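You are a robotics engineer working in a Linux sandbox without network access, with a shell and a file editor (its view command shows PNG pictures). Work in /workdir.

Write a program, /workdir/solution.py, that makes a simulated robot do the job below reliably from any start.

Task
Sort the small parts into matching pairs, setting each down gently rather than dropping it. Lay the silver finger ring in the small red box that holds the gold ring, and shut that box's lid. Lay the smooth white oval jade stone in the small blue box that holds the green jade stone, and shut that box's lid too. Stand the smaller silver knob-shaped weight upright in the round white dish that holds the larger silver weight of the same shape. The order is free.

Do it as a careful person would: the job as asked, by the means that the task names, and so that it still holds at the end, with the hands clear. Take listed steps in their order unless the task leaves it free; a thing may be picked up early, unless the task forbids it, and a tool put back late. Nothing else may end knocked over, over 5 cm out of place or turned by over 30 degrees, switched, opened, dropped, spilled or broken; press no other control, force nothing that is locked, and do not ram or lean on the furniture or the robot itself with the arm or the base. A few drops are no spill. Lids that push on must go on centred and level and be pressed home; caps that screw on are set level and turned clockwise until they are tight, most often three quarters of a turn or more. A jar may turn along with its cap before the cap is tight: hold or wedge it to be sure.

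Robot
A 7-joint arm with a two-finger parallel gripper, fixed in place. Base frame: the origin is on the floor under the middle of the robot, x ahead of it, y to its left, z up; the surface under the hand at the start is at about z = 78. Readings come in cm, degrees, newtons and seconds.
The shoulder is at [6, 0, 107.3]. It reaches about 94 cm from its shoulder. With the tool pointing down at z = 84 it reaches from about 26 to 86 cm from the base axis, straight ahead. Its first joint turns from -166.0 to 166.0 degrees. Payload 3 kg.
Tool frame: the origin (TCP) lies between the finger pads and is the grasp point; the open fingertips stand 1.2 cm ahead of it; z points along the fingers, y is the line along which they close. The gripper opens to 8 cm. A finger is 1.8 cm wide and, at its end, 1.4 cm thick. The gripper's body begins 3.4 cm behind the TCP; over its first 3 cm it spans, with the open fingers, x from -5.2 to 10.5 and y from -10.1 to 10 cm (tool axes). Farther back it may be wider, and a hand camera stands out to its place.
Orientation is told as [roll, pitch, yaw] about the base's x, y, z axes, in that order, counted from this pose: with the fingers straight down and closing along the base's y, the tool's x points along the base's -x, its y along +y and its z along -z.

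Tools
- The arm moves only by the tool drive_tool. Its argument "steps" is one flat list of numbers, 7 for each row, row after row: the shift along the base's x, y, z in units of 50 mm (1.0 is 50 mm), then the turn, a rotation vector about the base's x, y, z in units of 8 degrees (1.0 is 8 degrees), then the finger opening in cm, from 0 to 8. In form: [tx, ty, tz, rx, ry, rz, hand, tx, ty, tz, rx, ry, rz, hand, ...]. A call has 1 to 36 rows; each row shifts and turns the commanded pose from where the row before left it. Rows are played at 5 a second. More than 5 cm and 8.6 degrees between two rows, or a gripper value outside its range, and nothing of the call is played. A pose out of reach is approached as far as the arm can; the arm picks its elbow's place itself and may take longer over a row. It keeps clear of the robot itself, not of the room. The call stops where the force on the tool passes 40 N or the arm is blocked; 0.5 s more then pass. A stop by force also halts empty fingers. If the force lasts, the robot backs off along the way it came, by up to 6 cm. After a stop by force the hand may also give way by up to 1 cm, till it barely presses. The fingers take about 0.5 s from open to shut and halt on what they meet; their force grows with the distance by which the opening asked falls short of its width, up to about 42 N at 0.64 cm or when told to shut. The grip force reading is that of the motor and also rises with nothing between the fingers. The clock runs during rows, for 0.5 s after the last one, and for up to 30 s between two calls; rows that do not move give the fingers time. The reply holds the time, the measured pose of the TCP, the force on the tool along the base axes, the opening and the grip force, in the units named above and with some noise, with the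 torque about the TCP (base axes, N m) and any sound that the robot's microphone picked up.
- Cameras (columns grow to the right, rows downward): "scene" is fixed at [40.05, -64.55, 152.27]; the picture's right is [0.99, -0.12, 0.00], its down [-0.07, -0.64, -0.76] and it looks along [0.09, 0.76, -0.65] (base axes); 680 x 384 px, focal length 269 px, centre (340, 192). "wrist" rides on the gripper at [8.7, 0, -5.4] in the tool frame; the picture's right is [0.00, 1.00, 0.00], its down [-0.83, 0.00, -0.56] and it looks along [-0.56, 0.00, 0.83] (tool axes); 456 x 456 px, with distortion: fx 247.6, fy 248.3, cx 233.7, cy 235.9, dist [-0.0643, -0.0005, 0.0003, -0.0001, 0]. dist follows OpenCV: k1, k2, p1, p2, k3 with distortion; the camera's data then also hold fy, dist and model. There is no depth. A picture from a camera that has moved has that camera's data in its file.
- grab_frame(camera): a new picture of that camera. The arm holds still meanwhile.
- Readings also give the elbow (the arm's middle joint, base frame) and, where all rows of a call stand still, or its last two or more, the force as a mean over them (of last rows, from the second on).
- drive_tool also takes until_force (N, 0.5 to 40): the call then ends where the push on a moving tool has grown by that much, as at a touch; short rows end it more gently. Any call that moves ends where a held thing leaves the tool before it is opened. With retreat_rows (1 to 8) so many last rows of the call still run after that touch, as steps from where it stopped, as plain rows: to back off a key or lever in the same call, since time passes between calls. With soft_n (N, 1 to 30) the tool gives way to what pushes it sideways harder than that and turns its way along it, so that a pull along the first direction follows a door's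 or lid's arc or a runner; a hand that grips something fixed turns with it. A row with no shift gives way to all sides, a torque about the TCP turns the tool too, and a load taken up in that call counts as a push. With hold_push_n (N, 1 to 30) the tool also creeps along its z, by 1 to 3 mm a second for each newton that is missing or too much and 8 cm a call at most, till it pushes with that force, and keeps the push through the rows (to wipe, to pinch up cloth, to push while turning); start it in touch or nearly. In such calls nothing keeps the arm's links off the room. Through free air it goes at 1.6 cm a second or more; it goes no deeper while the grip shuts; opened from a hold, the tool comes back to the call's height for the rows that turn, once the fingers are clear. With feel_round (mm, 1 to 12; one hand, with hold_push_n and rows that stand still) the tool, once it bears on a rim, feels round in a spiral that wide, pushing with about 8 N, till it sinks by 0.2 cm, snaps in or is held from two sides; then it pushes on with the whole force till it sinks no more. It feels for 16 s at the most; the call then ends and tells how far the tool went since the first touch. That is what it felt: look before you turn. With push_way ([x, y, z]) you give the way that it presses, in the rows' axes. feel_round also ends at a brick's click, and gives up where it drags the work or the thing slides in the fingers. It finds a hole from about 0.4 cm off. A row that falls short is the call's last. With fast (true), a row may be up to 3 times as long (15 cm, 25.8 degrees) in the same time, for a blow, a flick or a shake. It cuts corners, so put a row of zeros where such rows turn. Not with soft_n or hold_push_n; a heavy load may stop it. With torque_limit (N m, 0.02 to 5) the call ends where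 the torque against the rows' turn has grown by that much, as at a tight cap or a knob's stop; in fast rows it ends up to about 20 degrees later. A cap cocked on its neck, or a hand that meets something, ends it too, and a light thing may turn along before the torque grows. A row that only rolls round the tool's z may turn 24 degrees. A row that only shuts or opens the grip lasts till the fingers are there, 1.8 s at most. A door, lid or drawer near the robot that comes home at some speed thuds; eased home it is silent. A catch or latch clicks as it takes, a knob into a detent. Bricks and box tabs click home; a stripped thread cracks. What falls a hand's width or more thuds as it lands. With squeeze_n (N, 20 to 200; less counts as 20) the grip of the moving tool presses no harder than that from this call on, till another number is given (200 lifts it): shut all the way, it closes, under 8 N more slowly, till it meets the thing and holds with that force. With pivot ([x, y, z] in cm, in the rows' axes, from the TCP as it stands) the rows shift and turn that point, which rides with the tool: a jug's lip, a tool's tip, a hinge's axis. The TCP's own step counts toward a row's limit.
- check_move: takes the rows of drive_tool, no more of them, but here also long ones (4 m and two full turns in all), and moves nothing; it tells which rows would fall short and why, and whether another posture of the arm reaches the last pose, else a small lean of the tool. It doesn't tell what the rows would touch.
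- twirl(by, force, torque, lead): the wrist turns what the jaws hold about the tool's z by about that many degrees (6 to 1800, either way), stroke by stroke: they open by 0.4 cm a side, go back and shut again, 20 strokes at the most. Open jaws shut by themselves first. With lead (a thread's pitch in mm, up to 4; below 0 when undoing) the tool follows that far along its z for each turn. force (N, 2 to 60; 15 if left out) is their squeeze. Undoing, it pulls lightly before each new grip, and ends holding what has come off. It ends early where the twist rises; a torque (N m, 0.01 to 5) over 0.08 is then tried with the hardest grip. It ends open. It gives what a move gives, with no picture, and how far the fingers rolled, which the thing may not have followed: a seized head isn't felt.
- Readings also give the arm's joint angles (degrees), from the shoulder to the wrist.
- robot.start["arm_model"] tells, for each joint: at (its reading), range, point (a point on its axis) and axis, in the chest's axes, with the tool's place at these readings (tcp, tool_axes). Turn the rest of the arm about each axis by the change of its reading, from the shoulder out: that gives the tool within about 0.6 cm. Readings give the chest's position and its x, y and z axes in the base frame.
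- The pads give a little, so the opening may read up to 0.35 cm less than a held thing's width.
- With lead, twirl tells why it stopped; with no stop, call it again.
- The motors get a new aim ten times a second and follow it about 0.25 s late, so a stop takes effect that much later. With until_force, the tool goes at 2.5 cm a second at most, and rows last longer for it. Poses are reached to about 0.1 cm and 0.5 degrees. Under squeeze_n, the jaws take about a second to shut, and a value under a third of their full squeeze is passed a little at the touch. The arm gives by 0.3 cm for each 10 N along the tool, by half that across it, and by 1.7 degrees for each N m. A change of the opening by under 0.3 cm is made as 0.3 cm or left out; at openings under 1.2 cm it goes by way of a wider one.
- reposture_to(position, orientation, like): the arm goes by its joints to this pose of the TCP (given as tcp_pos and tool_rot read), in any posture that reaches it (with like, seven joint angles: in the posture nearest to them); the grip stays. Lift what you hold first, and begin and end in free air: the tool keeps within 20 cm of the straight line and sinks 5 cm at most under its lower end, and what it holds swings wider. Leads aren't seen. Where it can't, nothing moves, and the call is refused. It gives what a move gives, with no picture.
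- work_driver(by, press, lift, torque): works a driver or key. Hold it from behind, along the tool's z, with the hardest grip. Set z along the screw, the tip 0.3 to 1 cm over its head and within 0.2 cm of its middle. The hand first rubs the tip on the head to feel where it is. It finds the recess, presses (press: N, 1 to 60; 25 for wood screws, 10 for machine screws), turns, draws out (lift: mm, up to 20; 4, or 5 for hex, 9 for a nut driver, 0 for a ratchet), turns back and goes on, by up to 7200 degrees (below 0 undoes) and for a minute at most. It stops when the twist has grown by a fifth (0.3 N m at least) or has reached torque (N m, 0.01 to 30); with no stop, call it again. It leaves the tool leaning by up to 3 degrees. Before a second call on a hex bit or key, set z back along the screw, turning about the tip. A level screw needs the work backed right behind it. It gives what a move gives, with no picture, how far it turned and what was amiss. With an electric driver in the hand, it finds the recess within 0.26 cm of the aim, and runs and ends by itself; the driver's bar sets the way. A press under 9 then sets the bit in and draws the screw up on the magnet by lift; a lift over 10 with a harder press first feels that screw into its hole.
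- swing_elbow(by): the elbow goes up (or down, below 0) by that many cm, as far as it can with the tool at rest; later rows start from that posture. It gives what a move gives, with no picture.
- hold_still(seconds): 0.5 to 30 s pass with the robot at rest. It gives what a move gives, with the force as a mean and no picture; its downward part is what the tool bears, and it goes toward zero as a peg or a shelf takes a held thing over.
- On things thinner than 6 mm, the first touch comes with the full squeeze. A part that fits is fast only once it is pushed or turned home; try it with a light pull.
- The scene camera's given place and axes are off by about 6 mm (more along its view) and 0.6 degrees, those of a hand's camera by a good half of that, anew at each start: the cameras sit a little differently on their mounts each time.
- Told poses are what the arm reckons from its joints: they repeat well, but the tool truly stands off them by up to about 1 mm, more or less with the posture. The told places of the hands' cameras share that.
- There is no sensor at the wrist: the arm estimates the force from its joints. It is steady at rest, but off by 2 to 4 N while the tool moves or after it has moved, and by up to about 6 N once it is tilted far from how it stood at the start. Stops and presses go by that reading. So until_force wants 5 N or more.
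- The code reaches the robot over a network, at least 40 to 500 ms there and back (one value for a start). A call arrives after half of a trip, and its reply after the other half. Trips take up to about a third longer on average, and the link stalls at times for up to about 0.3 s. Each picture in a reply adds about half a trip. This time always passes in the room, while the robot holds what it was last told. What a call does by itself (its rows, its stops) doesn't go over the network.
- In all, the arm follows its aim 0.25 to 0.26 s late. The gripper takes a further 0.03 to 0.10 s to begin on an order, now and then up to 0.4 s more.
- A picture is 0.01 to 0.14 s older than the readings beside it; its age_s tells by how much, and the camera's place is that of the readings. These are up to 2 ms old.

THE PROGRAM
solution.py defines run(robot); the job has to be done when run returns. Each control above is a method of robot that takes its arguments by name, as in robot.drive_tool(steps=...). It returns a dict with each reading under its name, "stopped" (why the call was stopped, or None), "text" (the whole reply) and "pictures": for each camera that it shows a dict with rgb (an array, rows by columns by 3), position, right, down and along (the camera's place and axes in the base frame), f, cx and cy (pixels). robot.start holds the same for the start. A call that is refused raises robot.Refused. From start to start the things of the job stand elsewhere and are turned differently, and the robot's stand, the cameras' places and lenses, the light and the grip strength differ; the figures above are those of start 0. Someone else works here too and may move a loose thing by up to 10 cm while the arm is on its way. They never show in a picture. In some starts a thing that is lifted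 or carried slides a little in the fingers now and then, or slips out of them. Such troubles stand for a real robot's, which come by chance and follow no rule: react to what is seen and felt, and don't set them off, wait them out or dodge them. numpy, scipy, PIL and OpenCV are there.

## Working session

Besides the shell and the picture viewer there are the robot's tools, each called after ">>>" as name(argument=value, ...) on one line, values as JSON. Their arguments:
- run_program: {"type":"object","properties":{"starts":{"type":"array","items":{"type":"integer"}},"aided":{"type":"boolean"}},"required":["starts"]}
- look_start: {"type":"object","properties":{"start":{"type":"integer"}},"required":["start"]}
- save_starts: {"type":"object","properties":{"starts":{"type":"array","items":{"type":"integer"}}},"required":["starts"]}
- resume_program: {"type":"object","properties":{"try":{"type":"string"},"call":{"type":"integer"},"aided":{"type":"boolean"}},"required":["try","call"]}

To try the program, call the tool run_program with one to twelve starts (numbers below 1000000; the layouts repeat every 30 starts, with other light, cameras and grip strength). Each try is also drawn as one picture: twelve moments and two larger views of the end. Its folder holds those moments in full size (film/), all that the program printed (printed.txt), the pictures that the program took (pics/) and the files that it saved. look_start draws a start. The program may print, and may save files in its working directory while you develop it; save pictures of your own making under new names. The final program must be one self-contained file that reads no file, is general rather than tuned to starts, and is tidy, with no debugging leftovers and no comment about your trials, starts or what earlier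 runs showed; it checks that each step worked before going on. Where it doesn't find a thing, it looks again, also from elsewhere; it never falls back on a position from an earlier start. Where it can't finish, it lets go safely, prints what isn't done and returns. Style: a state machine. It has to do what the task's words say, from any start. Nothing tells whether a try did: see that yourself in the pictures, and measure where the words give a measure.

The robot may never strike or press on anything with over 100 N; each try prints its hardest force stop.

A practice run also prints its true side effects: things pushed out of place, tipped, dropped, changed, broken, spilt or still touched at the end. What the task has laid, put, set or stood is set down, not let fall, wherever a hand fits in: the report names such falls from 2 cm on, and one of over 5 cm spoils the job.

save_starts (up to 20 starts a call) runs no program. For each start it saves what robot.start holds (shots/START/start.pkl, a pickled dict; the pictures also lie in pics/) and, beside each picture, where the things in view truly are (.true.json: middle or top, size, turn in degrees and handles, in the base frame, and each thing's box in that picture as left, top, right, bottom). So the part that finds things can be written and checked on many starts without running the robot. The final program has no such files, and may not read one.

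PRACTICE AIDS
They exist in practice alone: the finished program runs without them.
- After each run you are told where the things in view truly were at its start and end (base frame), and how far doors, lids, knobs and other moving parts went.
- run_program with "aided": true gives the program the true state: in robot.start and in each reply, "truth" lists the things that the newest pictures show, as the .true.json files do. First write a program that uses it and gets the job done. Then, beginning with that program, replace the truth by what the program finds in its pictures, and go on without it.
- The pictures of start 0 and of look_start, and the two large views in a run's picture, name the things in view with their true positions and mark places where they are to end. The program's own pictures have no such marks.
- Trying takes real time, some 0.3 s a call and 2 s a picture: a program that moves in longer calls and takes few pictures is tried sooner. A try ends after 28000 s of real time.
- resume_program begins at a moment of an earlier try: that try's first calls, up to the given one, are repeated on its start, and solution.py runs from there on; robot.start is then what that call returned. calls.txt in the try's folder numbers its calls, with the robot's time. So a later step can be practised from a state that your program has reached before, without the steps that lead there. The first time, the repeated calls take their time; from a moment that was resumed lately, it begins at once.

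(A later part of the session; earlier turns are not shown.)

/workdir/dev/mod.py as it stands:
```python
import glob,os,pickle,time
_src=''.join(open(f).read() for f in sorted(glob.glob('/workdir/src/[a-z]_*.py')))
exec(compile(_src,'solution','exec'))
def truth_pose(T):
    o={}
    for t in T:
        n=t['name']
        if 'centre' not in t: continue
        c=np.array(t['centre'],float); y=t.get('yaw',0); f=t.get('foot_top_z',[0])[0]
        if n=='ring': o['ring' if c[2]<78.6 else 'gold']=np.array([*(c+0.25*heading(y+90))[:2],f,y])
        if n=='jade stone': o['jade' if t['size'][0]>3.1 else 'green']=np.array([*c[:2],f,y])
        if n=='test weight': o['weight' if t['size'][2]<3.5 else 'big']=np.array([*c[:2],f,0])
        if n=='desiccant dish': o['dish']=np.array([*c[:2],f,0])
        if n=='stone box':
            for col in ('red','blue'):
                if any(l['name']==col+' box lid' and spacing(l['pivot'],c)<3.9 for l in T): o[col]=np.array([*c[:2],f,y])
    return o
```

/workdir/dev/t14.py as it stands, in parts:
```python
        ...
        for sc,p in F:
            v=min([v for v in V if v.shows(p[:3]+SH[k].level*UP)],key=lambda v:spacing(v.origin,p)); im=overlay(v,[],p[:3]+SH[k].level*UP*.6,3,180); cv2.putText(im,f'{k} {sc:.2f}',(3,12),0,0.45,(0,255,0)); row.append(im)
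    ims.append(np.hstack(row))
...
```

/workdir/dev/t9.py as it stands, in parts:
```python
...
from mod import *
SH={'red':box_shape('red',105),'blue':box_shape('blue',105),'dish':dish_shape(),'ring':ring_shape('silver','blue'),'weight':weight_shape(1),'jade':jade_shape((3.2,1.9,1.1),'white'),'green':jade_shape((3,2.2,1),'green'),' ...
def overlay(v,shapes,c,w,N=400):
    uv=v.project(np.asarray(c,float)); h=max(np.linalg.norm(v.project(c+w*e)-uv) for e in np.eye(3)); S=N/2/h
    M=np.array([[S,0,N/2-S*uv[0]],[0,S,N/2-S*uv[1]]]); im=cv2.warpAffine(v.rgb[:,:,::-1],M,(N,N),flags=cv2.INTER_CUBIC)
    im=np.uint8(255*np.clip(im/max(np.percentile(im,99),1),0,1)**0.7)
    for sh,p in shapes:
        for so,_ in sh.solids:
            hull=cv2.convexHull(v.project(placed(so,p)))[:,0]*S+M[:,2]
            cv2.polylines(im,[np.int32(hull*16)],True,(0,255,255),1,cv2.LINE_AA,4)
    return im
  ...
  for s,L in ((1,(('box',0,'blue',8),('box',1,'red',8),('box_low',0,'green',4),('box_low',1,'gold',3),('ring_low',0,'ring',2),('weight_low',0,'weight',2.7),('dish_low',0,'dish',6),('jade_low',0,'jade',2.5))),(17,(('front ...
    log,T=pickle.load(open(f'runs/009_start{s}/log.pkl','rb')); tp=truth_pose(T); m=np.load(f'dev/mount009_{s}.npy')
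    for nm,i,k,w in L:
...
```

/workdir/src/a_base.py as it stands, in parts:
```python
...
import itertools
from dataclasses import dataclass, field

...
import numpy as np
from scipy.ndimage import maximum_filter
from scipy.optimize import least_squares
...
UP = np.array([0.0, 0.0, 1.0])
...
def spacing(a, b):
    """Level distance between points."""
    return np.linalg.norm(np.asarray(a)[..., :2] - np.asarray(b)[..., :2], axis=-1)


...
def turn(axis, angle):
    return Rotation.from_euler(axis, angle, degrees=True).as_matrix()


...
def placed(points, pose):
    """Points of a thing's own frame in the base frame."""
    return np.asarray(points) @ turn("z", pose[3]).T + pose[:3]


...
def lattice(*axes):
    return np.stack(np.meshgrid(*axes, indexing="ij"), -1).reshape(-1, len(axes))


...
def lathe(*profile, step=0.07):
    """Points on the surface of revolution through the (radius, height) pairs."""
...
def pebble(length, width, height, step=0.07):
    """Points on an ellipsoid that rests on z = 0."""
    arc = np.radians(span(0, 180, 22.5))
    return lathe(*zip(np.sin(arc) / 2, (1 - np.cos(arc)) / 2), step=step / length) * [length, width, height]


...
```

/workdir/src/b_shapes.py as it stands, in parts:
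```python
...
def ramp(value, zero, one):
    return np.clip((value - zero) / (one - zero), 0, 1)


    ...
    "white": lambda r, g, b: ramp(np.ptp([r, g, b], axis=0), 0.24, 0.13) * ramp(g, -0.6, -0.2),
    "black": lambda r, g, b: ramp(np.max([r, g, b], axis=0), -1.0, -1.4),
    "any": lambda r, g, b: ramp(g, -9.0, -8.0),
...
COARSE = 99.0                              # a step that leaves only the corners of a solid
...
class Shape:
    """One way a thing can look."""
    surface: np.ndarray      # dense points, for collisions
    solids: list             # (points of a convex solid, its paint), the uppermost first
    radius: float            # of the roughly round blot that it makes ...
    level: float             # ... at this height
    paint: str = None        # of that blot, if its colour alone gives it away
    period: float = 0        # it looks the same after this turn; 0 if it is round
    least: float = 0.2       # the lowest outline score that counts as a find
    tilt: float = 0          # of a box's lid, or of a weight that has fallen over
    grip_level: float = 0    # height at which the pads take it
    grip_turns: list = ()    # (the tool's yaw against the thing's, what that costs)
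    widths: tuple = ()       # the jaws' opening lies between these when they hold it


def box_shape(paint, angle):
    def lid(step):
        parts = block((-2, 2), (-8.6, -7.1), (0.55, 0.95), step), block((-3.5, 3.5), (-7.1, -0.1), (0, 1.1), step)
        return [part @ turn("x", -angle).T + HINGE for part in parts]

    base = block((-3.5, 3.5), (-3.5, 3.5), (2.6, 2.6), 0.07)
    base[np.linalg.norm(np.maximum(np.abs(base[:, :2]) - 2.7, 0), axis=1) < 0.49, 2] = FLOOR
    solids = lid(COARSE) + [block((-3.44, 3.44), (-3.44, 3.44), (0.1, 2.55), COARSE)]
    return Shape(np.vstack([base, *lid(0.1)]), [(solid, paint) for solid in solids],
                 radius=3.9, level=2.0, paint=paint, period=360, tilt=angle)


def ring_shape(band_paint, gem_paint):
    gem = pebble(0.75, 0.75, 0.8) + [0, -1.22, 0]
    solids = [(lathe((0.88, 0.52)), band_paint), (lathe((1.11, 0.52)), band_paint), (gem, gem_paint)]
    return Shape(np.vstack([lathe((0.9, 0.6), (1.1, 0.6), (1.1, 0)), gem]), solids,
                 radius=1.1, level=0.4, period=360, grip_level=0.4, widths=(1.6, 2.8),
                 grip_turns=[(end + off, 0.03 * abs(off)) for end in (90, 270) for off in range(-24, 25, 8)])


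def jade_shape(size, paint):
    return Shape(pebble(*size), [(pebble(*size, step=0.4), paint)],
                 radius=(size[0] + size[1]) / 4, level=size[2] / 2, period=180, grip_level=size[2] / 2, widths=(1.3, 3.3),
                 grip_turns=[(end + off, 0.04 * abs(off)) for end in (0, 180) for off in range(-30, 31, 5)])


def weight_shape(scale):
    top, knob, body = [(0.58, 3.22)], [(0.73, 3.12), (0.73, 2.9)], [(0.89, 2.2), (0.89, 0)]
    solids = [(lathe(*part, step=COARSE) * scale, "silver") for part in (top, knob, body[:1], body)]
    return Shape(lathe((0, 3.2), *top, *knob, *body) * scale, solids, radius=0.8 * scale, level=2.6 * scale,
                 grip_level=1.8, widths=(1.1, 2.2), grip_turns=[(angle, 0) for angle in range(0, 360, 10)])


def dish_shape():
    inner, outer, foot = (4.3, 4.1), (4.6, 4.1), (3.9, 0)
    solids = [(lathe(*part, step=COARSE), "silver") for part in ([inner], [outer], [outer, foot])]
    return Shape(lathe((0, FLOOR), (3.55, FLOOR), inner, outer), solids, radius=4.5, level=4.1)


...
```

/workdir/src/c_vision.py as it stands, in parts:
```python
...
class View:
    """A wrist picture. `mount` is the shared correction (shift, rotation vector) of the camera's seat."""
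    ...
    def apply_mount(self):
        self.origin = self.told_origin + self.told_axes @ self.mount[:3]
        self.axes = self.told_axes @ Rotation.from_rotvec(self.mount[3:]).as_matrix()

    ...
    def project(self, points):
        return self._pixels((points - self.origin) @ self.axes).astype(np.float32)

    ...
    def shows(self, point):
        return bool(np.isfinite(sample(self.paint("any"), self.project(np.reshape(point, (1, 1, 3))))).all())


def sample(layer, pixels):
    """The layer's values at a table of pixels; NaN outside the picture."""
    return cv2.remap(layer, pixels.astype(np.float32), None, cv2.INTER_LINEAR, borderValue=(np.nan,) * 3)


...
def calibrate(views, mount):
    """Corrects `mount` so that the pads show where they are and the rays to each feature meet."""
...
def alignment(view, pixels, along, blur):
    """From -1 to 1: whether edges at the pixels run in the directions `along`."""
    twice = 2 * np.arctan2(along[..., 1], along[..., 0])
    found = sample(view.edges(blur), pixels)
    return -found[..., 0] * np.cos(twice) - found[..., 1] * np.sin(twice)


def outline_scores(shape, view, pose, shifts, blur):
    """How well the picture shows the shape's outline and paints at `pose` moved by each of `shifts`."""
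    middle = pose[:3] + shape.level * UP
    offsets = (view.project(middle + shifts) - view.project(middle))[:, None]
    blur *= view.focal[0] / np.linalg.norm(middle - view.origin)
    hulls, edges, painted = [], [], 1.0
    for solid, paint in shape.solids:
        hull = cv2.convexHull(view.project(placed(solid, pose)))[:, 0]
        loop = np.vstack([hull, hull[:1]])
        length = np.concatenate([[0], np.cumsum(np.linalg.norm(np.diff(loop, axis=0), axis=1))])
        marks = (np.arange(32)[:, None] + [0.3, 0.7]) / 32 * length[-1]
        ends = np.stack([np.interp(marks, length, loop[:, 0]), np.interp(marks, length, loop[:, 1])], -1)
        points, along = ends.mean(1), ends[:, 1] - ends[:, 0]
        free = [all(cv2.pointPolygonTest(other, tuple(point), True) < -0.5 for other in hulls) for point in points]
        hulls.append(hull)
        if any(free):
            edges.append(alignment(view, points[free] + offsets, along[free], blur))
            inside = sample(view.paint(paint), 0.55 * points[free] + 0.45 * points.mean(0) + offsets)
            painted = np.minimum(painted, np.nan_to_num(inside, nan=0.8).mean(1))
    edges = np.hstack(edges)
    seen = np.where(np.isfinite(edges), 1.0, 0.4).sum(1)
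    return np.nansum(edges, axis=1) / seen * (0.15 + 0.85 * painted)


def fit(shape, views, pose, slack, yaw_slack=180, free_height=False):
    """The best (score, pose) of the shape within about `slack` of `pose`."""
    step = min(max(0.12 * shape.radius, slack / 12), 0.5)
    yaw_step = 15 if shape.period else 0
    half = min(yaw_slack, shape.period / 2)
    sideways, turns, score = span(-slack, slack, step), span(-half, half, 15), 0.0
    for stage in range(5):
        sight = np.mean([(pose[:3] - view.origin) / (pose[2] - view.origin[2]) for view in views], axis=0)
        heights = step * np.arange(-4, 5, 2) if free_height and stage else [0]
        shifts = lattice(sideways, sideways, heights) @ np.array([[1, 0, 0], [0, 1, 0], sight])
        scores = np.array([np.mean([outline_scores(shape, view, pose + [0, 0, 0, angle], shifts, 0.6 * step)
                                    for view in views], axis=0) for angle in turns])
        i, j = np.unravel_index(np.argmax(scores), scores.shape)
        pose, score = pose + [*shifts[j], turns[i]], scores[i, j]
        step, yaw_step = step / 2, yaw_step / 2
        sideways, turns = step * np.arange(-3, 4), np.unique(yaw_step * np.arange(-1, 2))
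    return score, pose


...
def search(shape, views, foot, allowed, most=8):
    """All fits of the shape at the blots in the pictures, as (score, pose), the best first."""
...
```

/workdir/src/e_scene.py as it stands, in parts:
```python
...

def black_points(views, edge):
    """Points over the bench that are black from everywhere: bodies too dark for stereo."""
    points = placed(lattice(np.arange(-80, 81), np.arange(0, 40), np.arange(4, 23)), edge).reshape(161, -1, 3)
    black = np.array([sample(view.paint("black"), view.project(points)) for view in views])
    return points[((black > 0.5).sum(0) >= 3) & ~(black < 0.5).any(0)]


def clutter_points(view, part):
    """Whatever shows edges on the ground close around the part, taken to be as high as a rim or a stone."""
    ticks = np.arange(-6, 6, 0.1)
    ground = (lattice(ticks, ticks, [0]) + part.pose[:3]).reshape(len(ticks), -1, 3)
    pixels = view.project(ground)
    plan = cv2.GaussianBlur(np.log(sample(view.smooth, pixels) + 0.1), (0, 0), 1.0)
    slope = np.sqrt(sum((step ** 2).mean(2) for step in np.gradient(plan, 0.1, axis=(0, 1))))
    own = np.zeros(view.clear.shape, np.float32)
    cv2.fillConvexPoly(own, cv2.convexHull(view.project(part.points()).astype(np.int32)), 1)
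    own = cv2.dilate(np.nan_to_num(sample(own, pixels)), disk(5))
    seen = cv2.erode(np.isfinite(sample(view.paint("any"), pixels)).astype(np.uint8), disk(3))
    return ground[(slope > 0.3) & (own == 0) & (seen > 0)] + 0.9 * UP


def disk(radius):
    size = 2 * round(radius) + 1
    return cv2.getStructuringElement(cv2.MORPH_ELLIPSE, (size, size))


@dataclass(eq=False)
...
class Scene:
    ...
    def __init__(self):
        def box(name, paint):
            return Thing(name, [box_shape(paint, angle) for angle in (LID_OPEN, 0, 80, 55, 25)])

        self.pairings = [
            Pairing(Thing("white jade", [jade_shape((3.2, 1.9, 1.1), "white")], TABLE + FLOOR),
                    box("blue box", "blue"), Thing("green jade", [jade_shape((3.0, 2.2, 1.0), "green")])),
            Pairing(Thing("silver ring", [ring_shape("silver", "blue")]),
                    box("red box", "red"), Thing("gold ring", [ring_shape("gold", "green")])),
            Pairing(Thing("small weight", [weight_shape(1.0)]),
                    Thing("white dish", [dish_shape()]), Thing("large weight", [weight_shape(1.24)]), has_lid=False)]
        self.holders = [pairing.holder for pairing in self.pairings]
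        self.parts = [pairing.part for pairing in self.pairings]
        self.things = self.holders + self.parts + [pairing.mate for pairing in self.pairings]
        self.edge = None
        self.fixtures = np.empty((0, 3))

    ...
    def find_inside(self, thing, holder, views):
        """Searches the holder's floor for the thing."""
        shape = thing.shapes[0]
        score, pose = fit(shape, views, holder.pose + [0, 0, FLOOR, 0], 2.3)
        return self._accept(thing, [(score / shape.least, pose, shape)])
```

View /workdir/dev/v1.png

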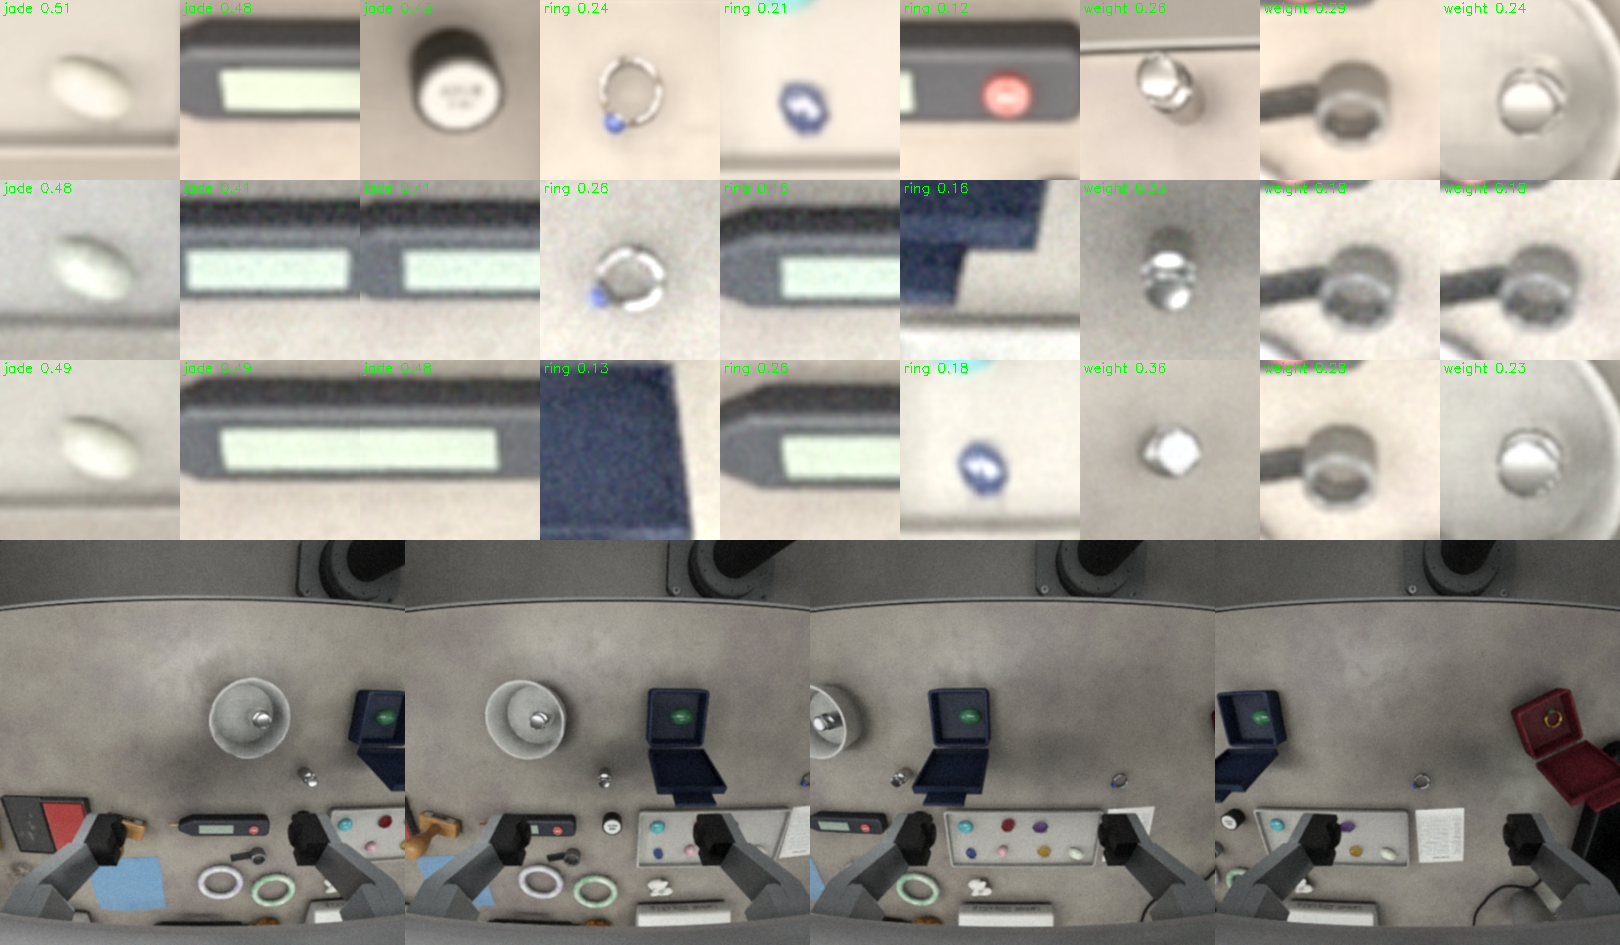

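```bash
cd /workdir; python - <<'E'
s=open('src/c_vision.py').read()
old=s[s.index('def outline_scores'):s.index('def fit(')]
new='''def rim_marks(pixels):
    """The pixels' convex hull, evenly spread points on it and its direction at these."""
    hull = cv2.convexHull(pixels)[:, 0]
    loop = np.vstack([hull, hull[:1]])
    length = np.concatenate([[0], np.cumsum(np.linalg.norm(np.diff(loop, axis=0), axis=1))])
    marks = (np.arange(32)[:, None] + [0.3, 0.7]) / 32 * length[-1]
    ends = np.stack([np.interp(marks, length, loop[:, 0]), np.interp(marks, length, loop[:, 1])], -1)
    return hull, ends.mean(1), ends[:, 1] - ends[:, 0]


def outline_scores(shape, view, pose, shifts, blur):
    """How well the picture shows the shape's outline and paints at `pose` moved by each of `shifts`."""
    middle = pose[:3] + shape.level * UP
    offsets = (view.project(middle + shifts) - view.project(middle))[:, None]
    blur *= view.focal[0] / np.linalg.norm(middle - view.origin)

    def painted(paint, points, centre, scale):
        return np.nan_to_num(sample(view.paint(paint), centre + scale * (points - centre) + offsets), nan=0.8).mean(1)

    hulls, edges, paints = [], [], []
    for solid, paint, scale in shape.solids:
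        hull, points, along = rim_marks(view.project(placed(solid, pose)))
        free = [all(cv2.pointPolygonTest(other, tuple(point), True) < -0.5 for other in hulls) for point in points]
        hulls.append(hull)
        if any(free):
            edges.append(alignment(view, points[free] + offsets, along[free], blur))
            paints.append(painted(paint or shape.ground, points[free], points.mean(0), scale))
    _, points, _ = rim_marks(np.vstack(hulls))
    ground = painted(shape.ground, points, points.mean(0), 1.3)
    edges = np.hstack(edges)
    seen = np.where(np.isfinite(edges), 1.0, 0.4).sum(1)
    return np.nansum(edges, axis=1) / seen * (0.15 + 0.85 * np.min(paints, axis=0)) * (0.15 + 0.85 * ground)


'''
open('src/c_vision.py','w').write(s.replace(old,new))
s=open('src/b_shapes.py').read()
s=s.replace('''    "black":''','''    "bright": lambda r, g, b: ramp(g, -0.8, -0.3),
    "bench": lambda r, g, b: ramp(np.ptp([r, g, b], axis=0), 0.32, 0.17) * ramp(g, -1.0, -0.6),
    "black":''')
s=s.replace("# (points of a convex solid, its paint), the uppermost first","# (points of a convex solid, its paint, how far out that shows), the uppermost first")
s=s.replace('''    period: float = 0 ''','''    ground: str = "bench"    # the paint all around it
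    period: float = 0 ''')
s=s.replace("[(solid, paint) for solid in solids],\n                 radius=3.9, level=2.0, paint=paint,","[(solid, paint, 0.6) for solid in solids],\n                 radius=3.9, level=2.0, paint=paint, ground=\"any\",")
s=s.replace("[(lathe((0.88, 0.52)), band_paint), (lathe((1.11, 0.52)), band_paint), (gem, gem_paint)]","[(lathe((0.88, 0.52)), None, 0.4), (lathe((1.11, 0.52)), band_paint, 0.9), (gem, gem_paint, 0.5)]")
s=s.replace("[(pebble(*size, step=0.4), paint)]","[(pebble(*size, step=0.4), paint, 0.7)]")
s=s.replace('''solids = [(lathe(*part, step=COARSE) * scale, "silver") for part in (top, knob, body[:1], body)]''','''solids = [(lathe(*part, step=COARSE) * scale, "bright" if part is top else "silver", 0.6)
              for part in (top, knob, body[:1], body)]''')
s=s.replace('''(lathe(*part, step=COARSE), "silver") for''','''(lathe(*part, step=COARSE), "silver", 0.6) for''')
s=s.replace("radius=4.5, level=4.1)",'radius=4.5, level=4.1, ground="any")')
open('src/b_shapes.py','w').write(s)
s=open('src/e_scene.py').read()
s=s.replace('''        shape = thing.shapes[0]
        score, pose = fit(shape''','''        shape = replace(thing.shapes[0], ground=holder.shape.paint or "any")
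        score, pose = fit(shape''')
open('src/e_scene.py','w').write(s)
s=open('src/a_base.py').read()
s=s.replace('import dataclass, field','import dataclass, field, replace')
open('src/a_base.py','w').write(s)
E
sed -i 's/for so,_ in sh.solids/for so,*_ in sh.solids/' dev/t9.py
sed -i "s/^def overlay/SH['green'].ground='blue'; SH['gold'].ground='red'; SH['big'].ground='any'\ndef overlay/" dev/t9.py
cat > dev/t11.py <<'E'
import sys; sys.path.insert(0,'dev')
from t9 import *
np.set_printoptions(precision=2,suppress=True,linewidth=200)
D=[]
for s in (1,14,17):
    log,T=pickle.load(open(f'runs/009_start{s}/log.pkl','rb')); m=np.zeros(6)
    V=[View(p,8,m) for n,p,r in log]; calibrate([v for v,l in zip(V,log) if l[0] in('front','top','wide')],m); [v.apply_mount() for v in V]
    D.append((truth_pose(T),V))
for k,sh in SH.items():
        R=[]
        for tp,V in D:
            for v in V:
                if v.shows(tp[k][:3]+sh.level*UP) and np.linalg.norm(tp[k][:3]-v.origin)<23:
                    sc,p=fit(sh,[v],tp[k]+[.3,-.2,0,5*(sh.period>0)],0.8,15); e=p-tp[k]; w=(tp[k][:2]-v.origin[:2]); w/=np.linalg.norm(w)
                    R.append([sc,e[:2]@w,e[0]*w[1]-e[1]*w[0],e[3]])
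        R=np.array(R); print(f'  {k:6s}',len(R),'med',np.median(R,0),'mad',1.5*np.median(abs(R-np.median(R,0)),0),np.sort(R[:,0]))
E
python dev/t5.py | grep -v -e red -e blue -e dish; python dev/t11.py
```

```text
1 [0.12 0.21 0.45] [-0.1   0.09  0.12] all [0.11 0.2  0.45] [-0.16  0.1   0.08] 0.6
  ring 24 3.1 | 0.24*[ 0.09 -0.07  0.    4.69] 0.24*[ 0.1  -0.07  0.    4.69] 0.15[20. 18.] 0.15[ 9. 17.] | true 0.24
  weight 31 1.1 | 0.27*[ 0.03 -0.03  0.    0.  ] 0.23[17. -0.] 0.16[-11. -11.] 0.15[14. 22.] | true 0.24
  jade 23 0.9 | 0.41*[   0.46    0.23    0.   -167.69] 0.33[ 8. 17.] 0.29[ 9. 17.] 0.25[-11.  17.] | true 0.41
14 [ 0.03  0.03 -0.08] [0.17 0.13 0.16] all [ 0.04  0.05 -0.08] [0.29 0.14 0.18] 0.8
  ring 29 4.3 | 0.27*[-0.13 -0.1   0.    8.12] 0.12[23. 18.] 0.12[20. 18.] 0.11[-11.  22.] | true 0.27
  weight 39 1.5 | 0.14[ 8. 16.] 0.14[17. -0.] 0.13[18.  0.] 0.13[15. 23.] | true 0.23
  jade 29 1.5 | 0.48*[ 0.21 -0.23  0.    2.  ] 0.36[23. 18.] 0.31[21. 18.] 0.27[ 8. 17.] | true 0.48
17 [0.29 0.02 0.12] [-0.02 -0.05  0.41] all [0.29 0.02 0.12] [-0.01 -0.07  0.4 ] 1.1
  ring 27 3.0 | 0.28[24. 18.] 0.19[20. 18.] 0.15[ 9. 17.] 0.15[ 9. 17.] | true 0.1
  weight 30 1.0 | 0.42*[0.   0.04 0.   0.  ] 0.23[17. -0.] 0.18[ 7. -4.] 0.15[ 8. 16.] | true 0.42
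  jade 24 0.9 | 0.47*[   0.03    0.23    0.   -180.81] 0.43[23. 17.] 0.39[21. 18.] 0.37[ 8. 17.] | true 0.47
  red    6 med [ 0.52  0.04 -0.01 -0.16] mad [0.18 0.02 0.05 0.7 ] [0.39 0.41 0.41 0.62 0.73 0.74]
  blue   9 med [ 0.52  0.06  0.03 -0.62] mad [0.2  0.04 0.05 0.  ] [0.33 0.39 0.41 0.42 0.52 0.62 0.68 0.68 0.68]
  dish   6 med [ 0.64 -0.02  0.08  0.  ] mad [0.03 0.03 0.07 0.  ] [0.55 0.57 0.63 0.65 0.66 0.66]
  ring   10 med [ 0.41 -0.04  0.04  2.19] mad [0.12 0.1  0.06 7.03] [0.   0.02 0.32 0.37 0.4  0.43 0.44 0.48 0.5  0.51]
  weight 10 med [0.23 0.02 0.   0.  ] mad [0.04 0.06 0.03 0.  ] [0.09 0.17 0.22 0.23 0.23 0.23 0.26 0.26 0.3  0.37]
  jade   6 med [ 0.6  -0.14  0.13 -7.19] mad [0.02 0.04 0.07 2.11] [0.57 0.58 0.6  0.61 0.61 0.63]
  green  9 med [ 0.46 -0.12 -0.01  0.31] mad [ 0.06  0.1   0.08 15.47] [0.24 0.41 0.43 0.45 0.46 0.48 0.53 0.57 0.59]
  gold   6 med [ 0.43 -0.06  0.04  1.25] mad [0.03 0.04 0.06 0.7 ] [0.37 0.42 0.43 0.44 0.47 0.48]
  big    6 med [ 0.07  0.56 -0.07  0.  ] mad [0.01 0.03 0.08 0.  ] [0.06 0.07 0.07 0.07 0.08 0.1 ]
```

```bash
cd /workdir; cat > dev/t15.py <<'E'
import sys; sys.path.insert(0,'dev')
from t9 import *
ims=[]
for k in ('weight','big'):
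  for s in (1,14,17):
    log,T=pickle.load(open(f'runs/009_start{s}/log.pkl','rb')); tp=truth_pose(T); m=np.load(f'dev/mount009_{s}.npy')
    for n,p,r in log:
        v=View(p,8,m)
        if v.shows(tp[k][:3]+SH[k].level*UP) and np.linalg.norm(tp[k][:3]-v.origin)<27:
            sc=fit(SH[k],[v],tp[k],0.2,0)[0]
            im=overlay(v,[(SH[k],tp[k])] if len(ims)%3==0 else [],tp[k][:3]+SH[k].level*UP*.6,2.6,160); cv2.putText(im,f'{k} {sc:.2f}',(3,12),0,0.45,(0,255,0)); ims.append(im)
V=[View(p,8,m) for n,p,r in log if n=='top']
b=tp['blue']; loc=lambda p:(p[...,:3]-b[:3])@turn('z',b[3]); ok=lambda p:(loc(p)[:,1]>-14)&(loc(p)[:,1]<30)
for k,z in (('jade',78.4),('ring',78)):
  for sc,p in search(SH[k],V,z,ok)[:3]:
    v=min([v for v in V if v.shows(p[:3]+SH[k].level*UP)],key=lambda v:spacing(v.origin,p)); ims.append(overlay(v,[(SH[k],p)],p[:3],3,160))
while len(ims)%10: ims.append(0*ims[0])
cv2.imwrite('dev/v1.png',np.vstack([np.hstack(ims[i:i+10]) for i in range(0,len(ims),10)]))
E
python dev/t15.py
```

```text
(no output)
```

View /workdir/dev/v1.png

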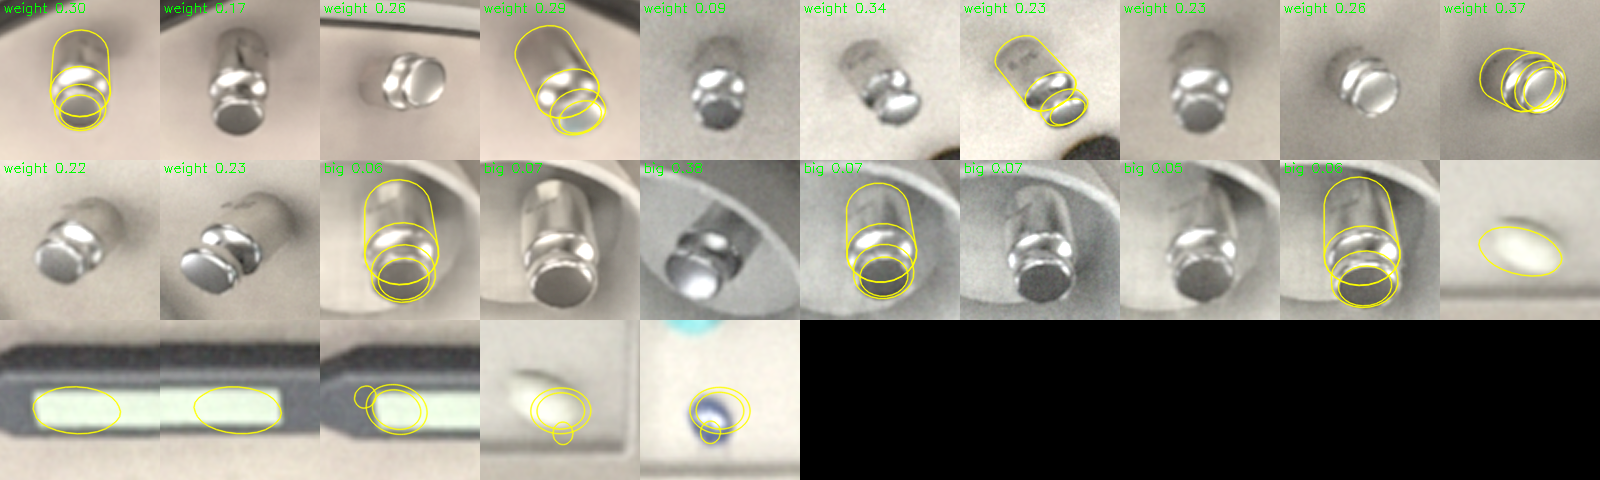

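```bash
cd /workdir; python - <<'E'
s=open('src/b_shapes.py').read()
s=s.replace('''    "bright": lambda r, g, b: ramp(g, -0.8, -0.3),
''','''    "sapphire": lambda r, g, b: ramp(b - np.maximum(r, g), 0.1, 0.28),
''').replace("ramp(g, -1.0, -0.6)","ramp(g, -0.85, -0.5)")
s=s.replace('''"bright" if part is top else "silver", 0.6)
              for part''','''"silver", 0.6) for part''')
open('src/b_shapes.py','w').write(s)
s=open('src/c_vision.py').read()
s=s.replace("nan=0.8).mean(1)","nan=0.6).mean(1)").replace("(0.15 + 0.85 * ground)","(0.1 + 0.9 * ground ** 2)").replace("most=8","most=14")
open('src/c_vision.py','w').write(s)
s=open('src/e_scene.py').read()
s=s.replace('ring_shape("silver", "blue")','ring_shape("silver", "sapphire")')
old=s[s.index('def black_points'):s.index('def disk(')]
new='''def black_points(views, edge):
    """Points of the large bodies on the bench that are black from everywhere, and so too dark for stereo."""
    size = 161, 40, 19
    points = placed(lattice(*map(np.arange, size)) + [-80, 0, 4], edge).reshape(size[0], -1, 3)
    black = np.array([sample(view.paint("black"), view.project(points)) for view in views])
    bodies, _ = label((((black > 0.5).sum(0) >= 2) & ~(black < 0.5).any(0)).reshape(size))
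    standing = [body for body in np.unique(bodies[..., 0]) if body and (bodies == body).sum() > 150]
    return points.reshape(*size, 3)[np.isin(bodies, standing)]


def clutter_points(view, part):
    """Whatever shows sharp edges on the ground close around the part, taken to be as high as a rim or a stone."""
    ticks = np.arange(-6, 6, 0.1)
    ground = (lattice(ticks, ticks, [0]) + part.pose[:3] + 0.5 * UP).reshape(len(ticks), -1, 3)
    pixels = view.project(ground)
    plan = cv2.GaussianBlur(np.log(sample(view.smooth, pixels) + 0.1), (0, 0), 0.8)
    slope = np.nan_to_num(np.sqrt(sum((step ** 2).mean(2) for step in np.gradient(plan, 0.1, axis=(0, 1)))))
    own = np.zeros(view.clear.shape, np.float32)
    cv2.fillConvexPoly(own, cv2.convexHull(view.project(part.points()).astype(np.int32)), 1)
    own = cv2.dilate(np.nan_to_num(sample(own, pixels)), disk(5))
    seen = cv2.erode(np.isfinite(sample(view.paint("any"), pixels)).astype(np.uint8), disk(3))
    sharp = (slope > 0.45) & (slope > 0.7 * cv2.dilate(slope, disk(4)))
    return ground[sharp & (own == 0) & (seen > 0)] + 0.4 * UP


'''
open('src/e_scene.py','w').write(s.replace(old,new))
s=open('src/a_base.py').read()
s=s.replace('import maximum_filter','import label, maximum_filter')
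open('src/a_base.py','w').write(s)
E
sed -i "s/ring_shape('silver','blue')/ring_shape('silver','sapphire')/" dev/t9.py dev/t5.py
python dev/t5.py | grep -v -e red -e blue -e dish; python dev/t12.py >/dev/null
```

```text
1 [0.12 0.21 0.45] [-0.1   0.09  0.12] all [0.11 0.2  0.45] [-0.16  0.1   0.08] 0.7
  ring 44 4.3 | 0.33*[ 0.09 -0.07  0.    2.81] 0.33*[ 0.09 -0.08  0.    2.81] 0.14[25. 18.] 0.13[24. 18.] | true 0.33
  weight 54 1.2 | 0.28*[ 0.02 -0.03  0.    0.  ] 0.23*[ 0.01 -0.05  0.    0.  ] 0.23[17. -0.] 0.21[-52.  -2.] | true 0.23
  jade 41 1.3 | 0.35*[   0.29    0.25    0.   -179.88] 0.33[21. 18.] 0.28[ 8. 17.] 0.26[-53.  -2.] | true 0.35
14 [ 0.03  0.03 -0.08] [0.17 0.13 0.16] all [ 0.04  0.05 -0.08] [0.29 0.14 0.18] 0.7
  ring 55 6.2 | 0.33*[-0.06 -0.18  0.    6.25] 0.09[ 0. 22.] 0.08[-11.  17.] 0.08[-11.  22.] | true 0.33
  weight 66 1.5 | 0.33*[ 0.08 -0.06  0.    0.  ] 0.14[15. 21.] 0.14[15. 21.] 0.14[17. -0.] | true 0.33
  jade 53 1.6 | 0.48*[ 0.22 -0.22  0.    2.94] 0.35[-5. 22.] 0.32[22. 18.] 0.29[21. 18.] | true 0.48
17 [0.29 0.02 0.12] [-0.02 -0.05  0.41] all [0.29 0.02 0.12] [-0.01 -0.07  0.4 ] 0.5
  ring 45 4.8 | 0.15[24. 18.] 0.10[ 9. 17.] 0.10[ 9. 17.] 0.08[ 0. 23.] | true 0.06
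  weight 52 1.3 | 0.42*[0.   0.04 0.   0.  ] 0.25[14. 22.] 0.23[17. -0.] 0.19[15. -0.] | true 0.42
  jade 45 1.3 | 0.47*[   0.03    0.23    0.   -180.81] 0.31[ 8. 17.] 0.31[-18.  12.] 0.31[23. 18.] | true 0.47
```

View /workdir/dev/v1.png

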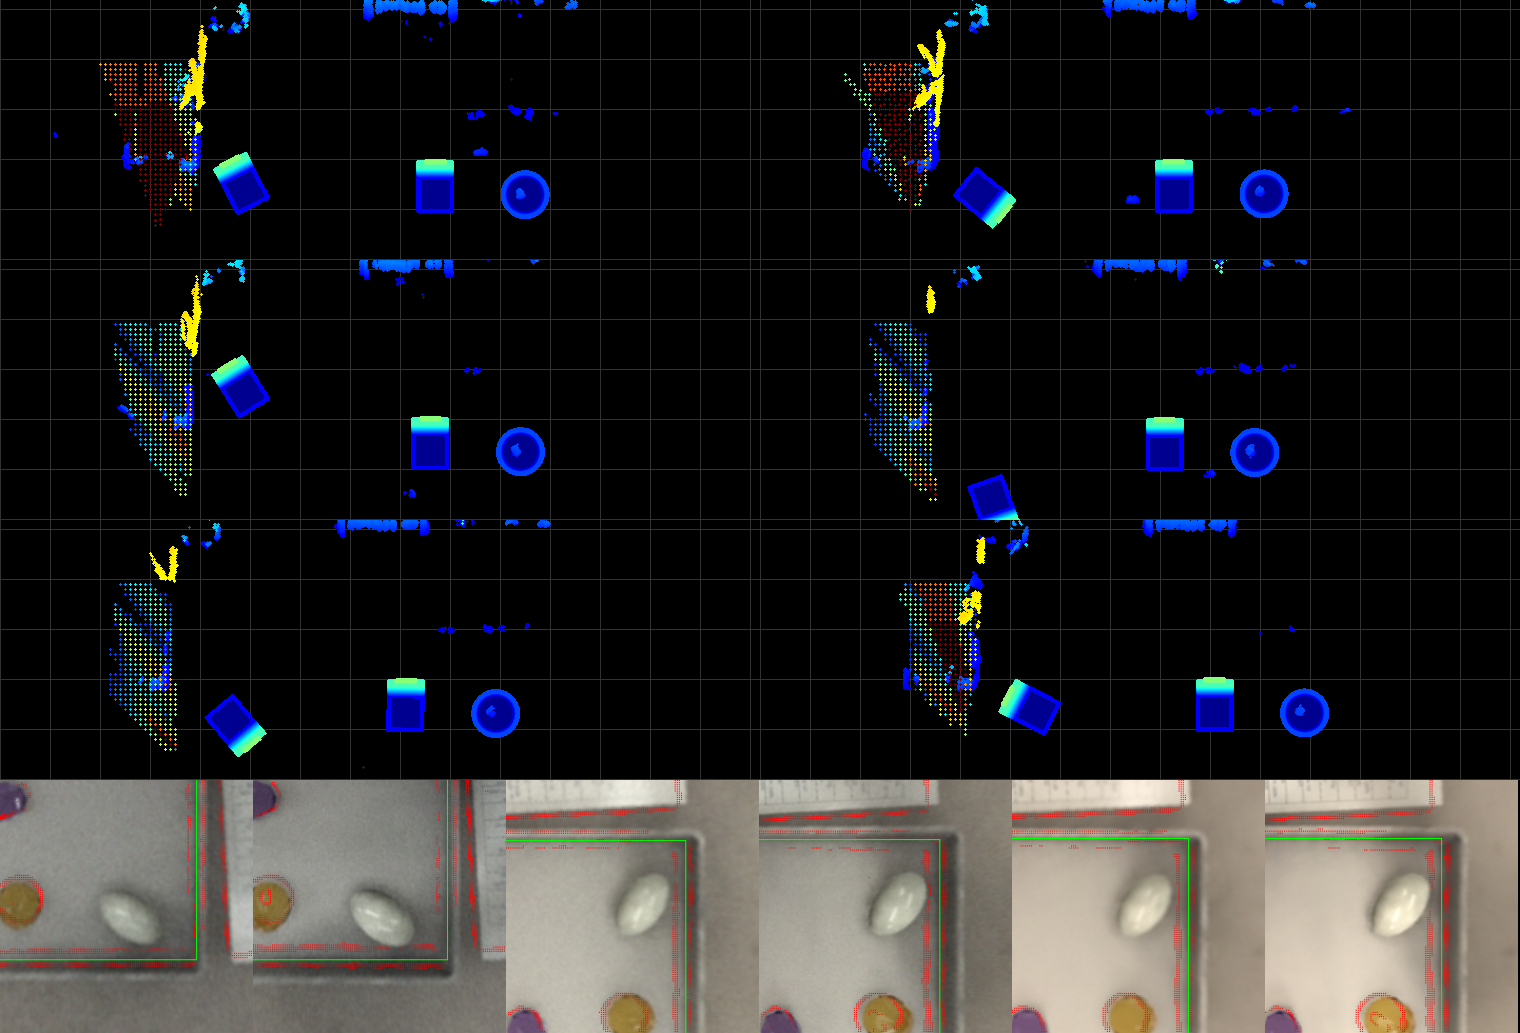

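```bash
cd /workdir; cat > dev/t16.py <<'E'
import sys; sys.path.insert(0,'dev')
from t9 import *
ims=[]
for s in (1,14,17):
  log,T=pickle.load(open(f'runs/009_start{s}/log.pkl','rb')); tp=truth_pose(T); m=np.load(f'dev/mount009_{s}.npy')
  V=[View(p,8,m) for n,p,r in log if n=='top']
  b=tp['blue']; loc=lambda p:(p[...,:3]-b[:3])@turn('z',b[3]); ok=lambda p:(loc(p)[:,1]>-14)&(loc(p)[:,1]<30)
  k='jade'
  for sc,p in search(SH[k],V,78.4,ok)[:4]:
    W=sorted([v for v in V if v.shows(p[:3]+SH[k].level*UP)],key=lambda v:spacing(v.origin,p))[:3]
    for v in W:
        im=overlay(v,[(SH[k],p)],p[:3],3,160); cv2.putText(im,f'{sc:.2f} {outline_scores(SH[k],v,p,np.zeros((1,3)),0)[0]:.2f}',(3,12),0,0.45,(0,255,0)); ims.append(im)
while len(ims)%10: ims.append(0*ims[0])
cv2.imwrite('dev/v1.png',np.vstack([np.hstack(ims[i:i+10]) for i in range(0,len(ims),10)]))
E
python dev/t16.py
```

```text
(no output)
```

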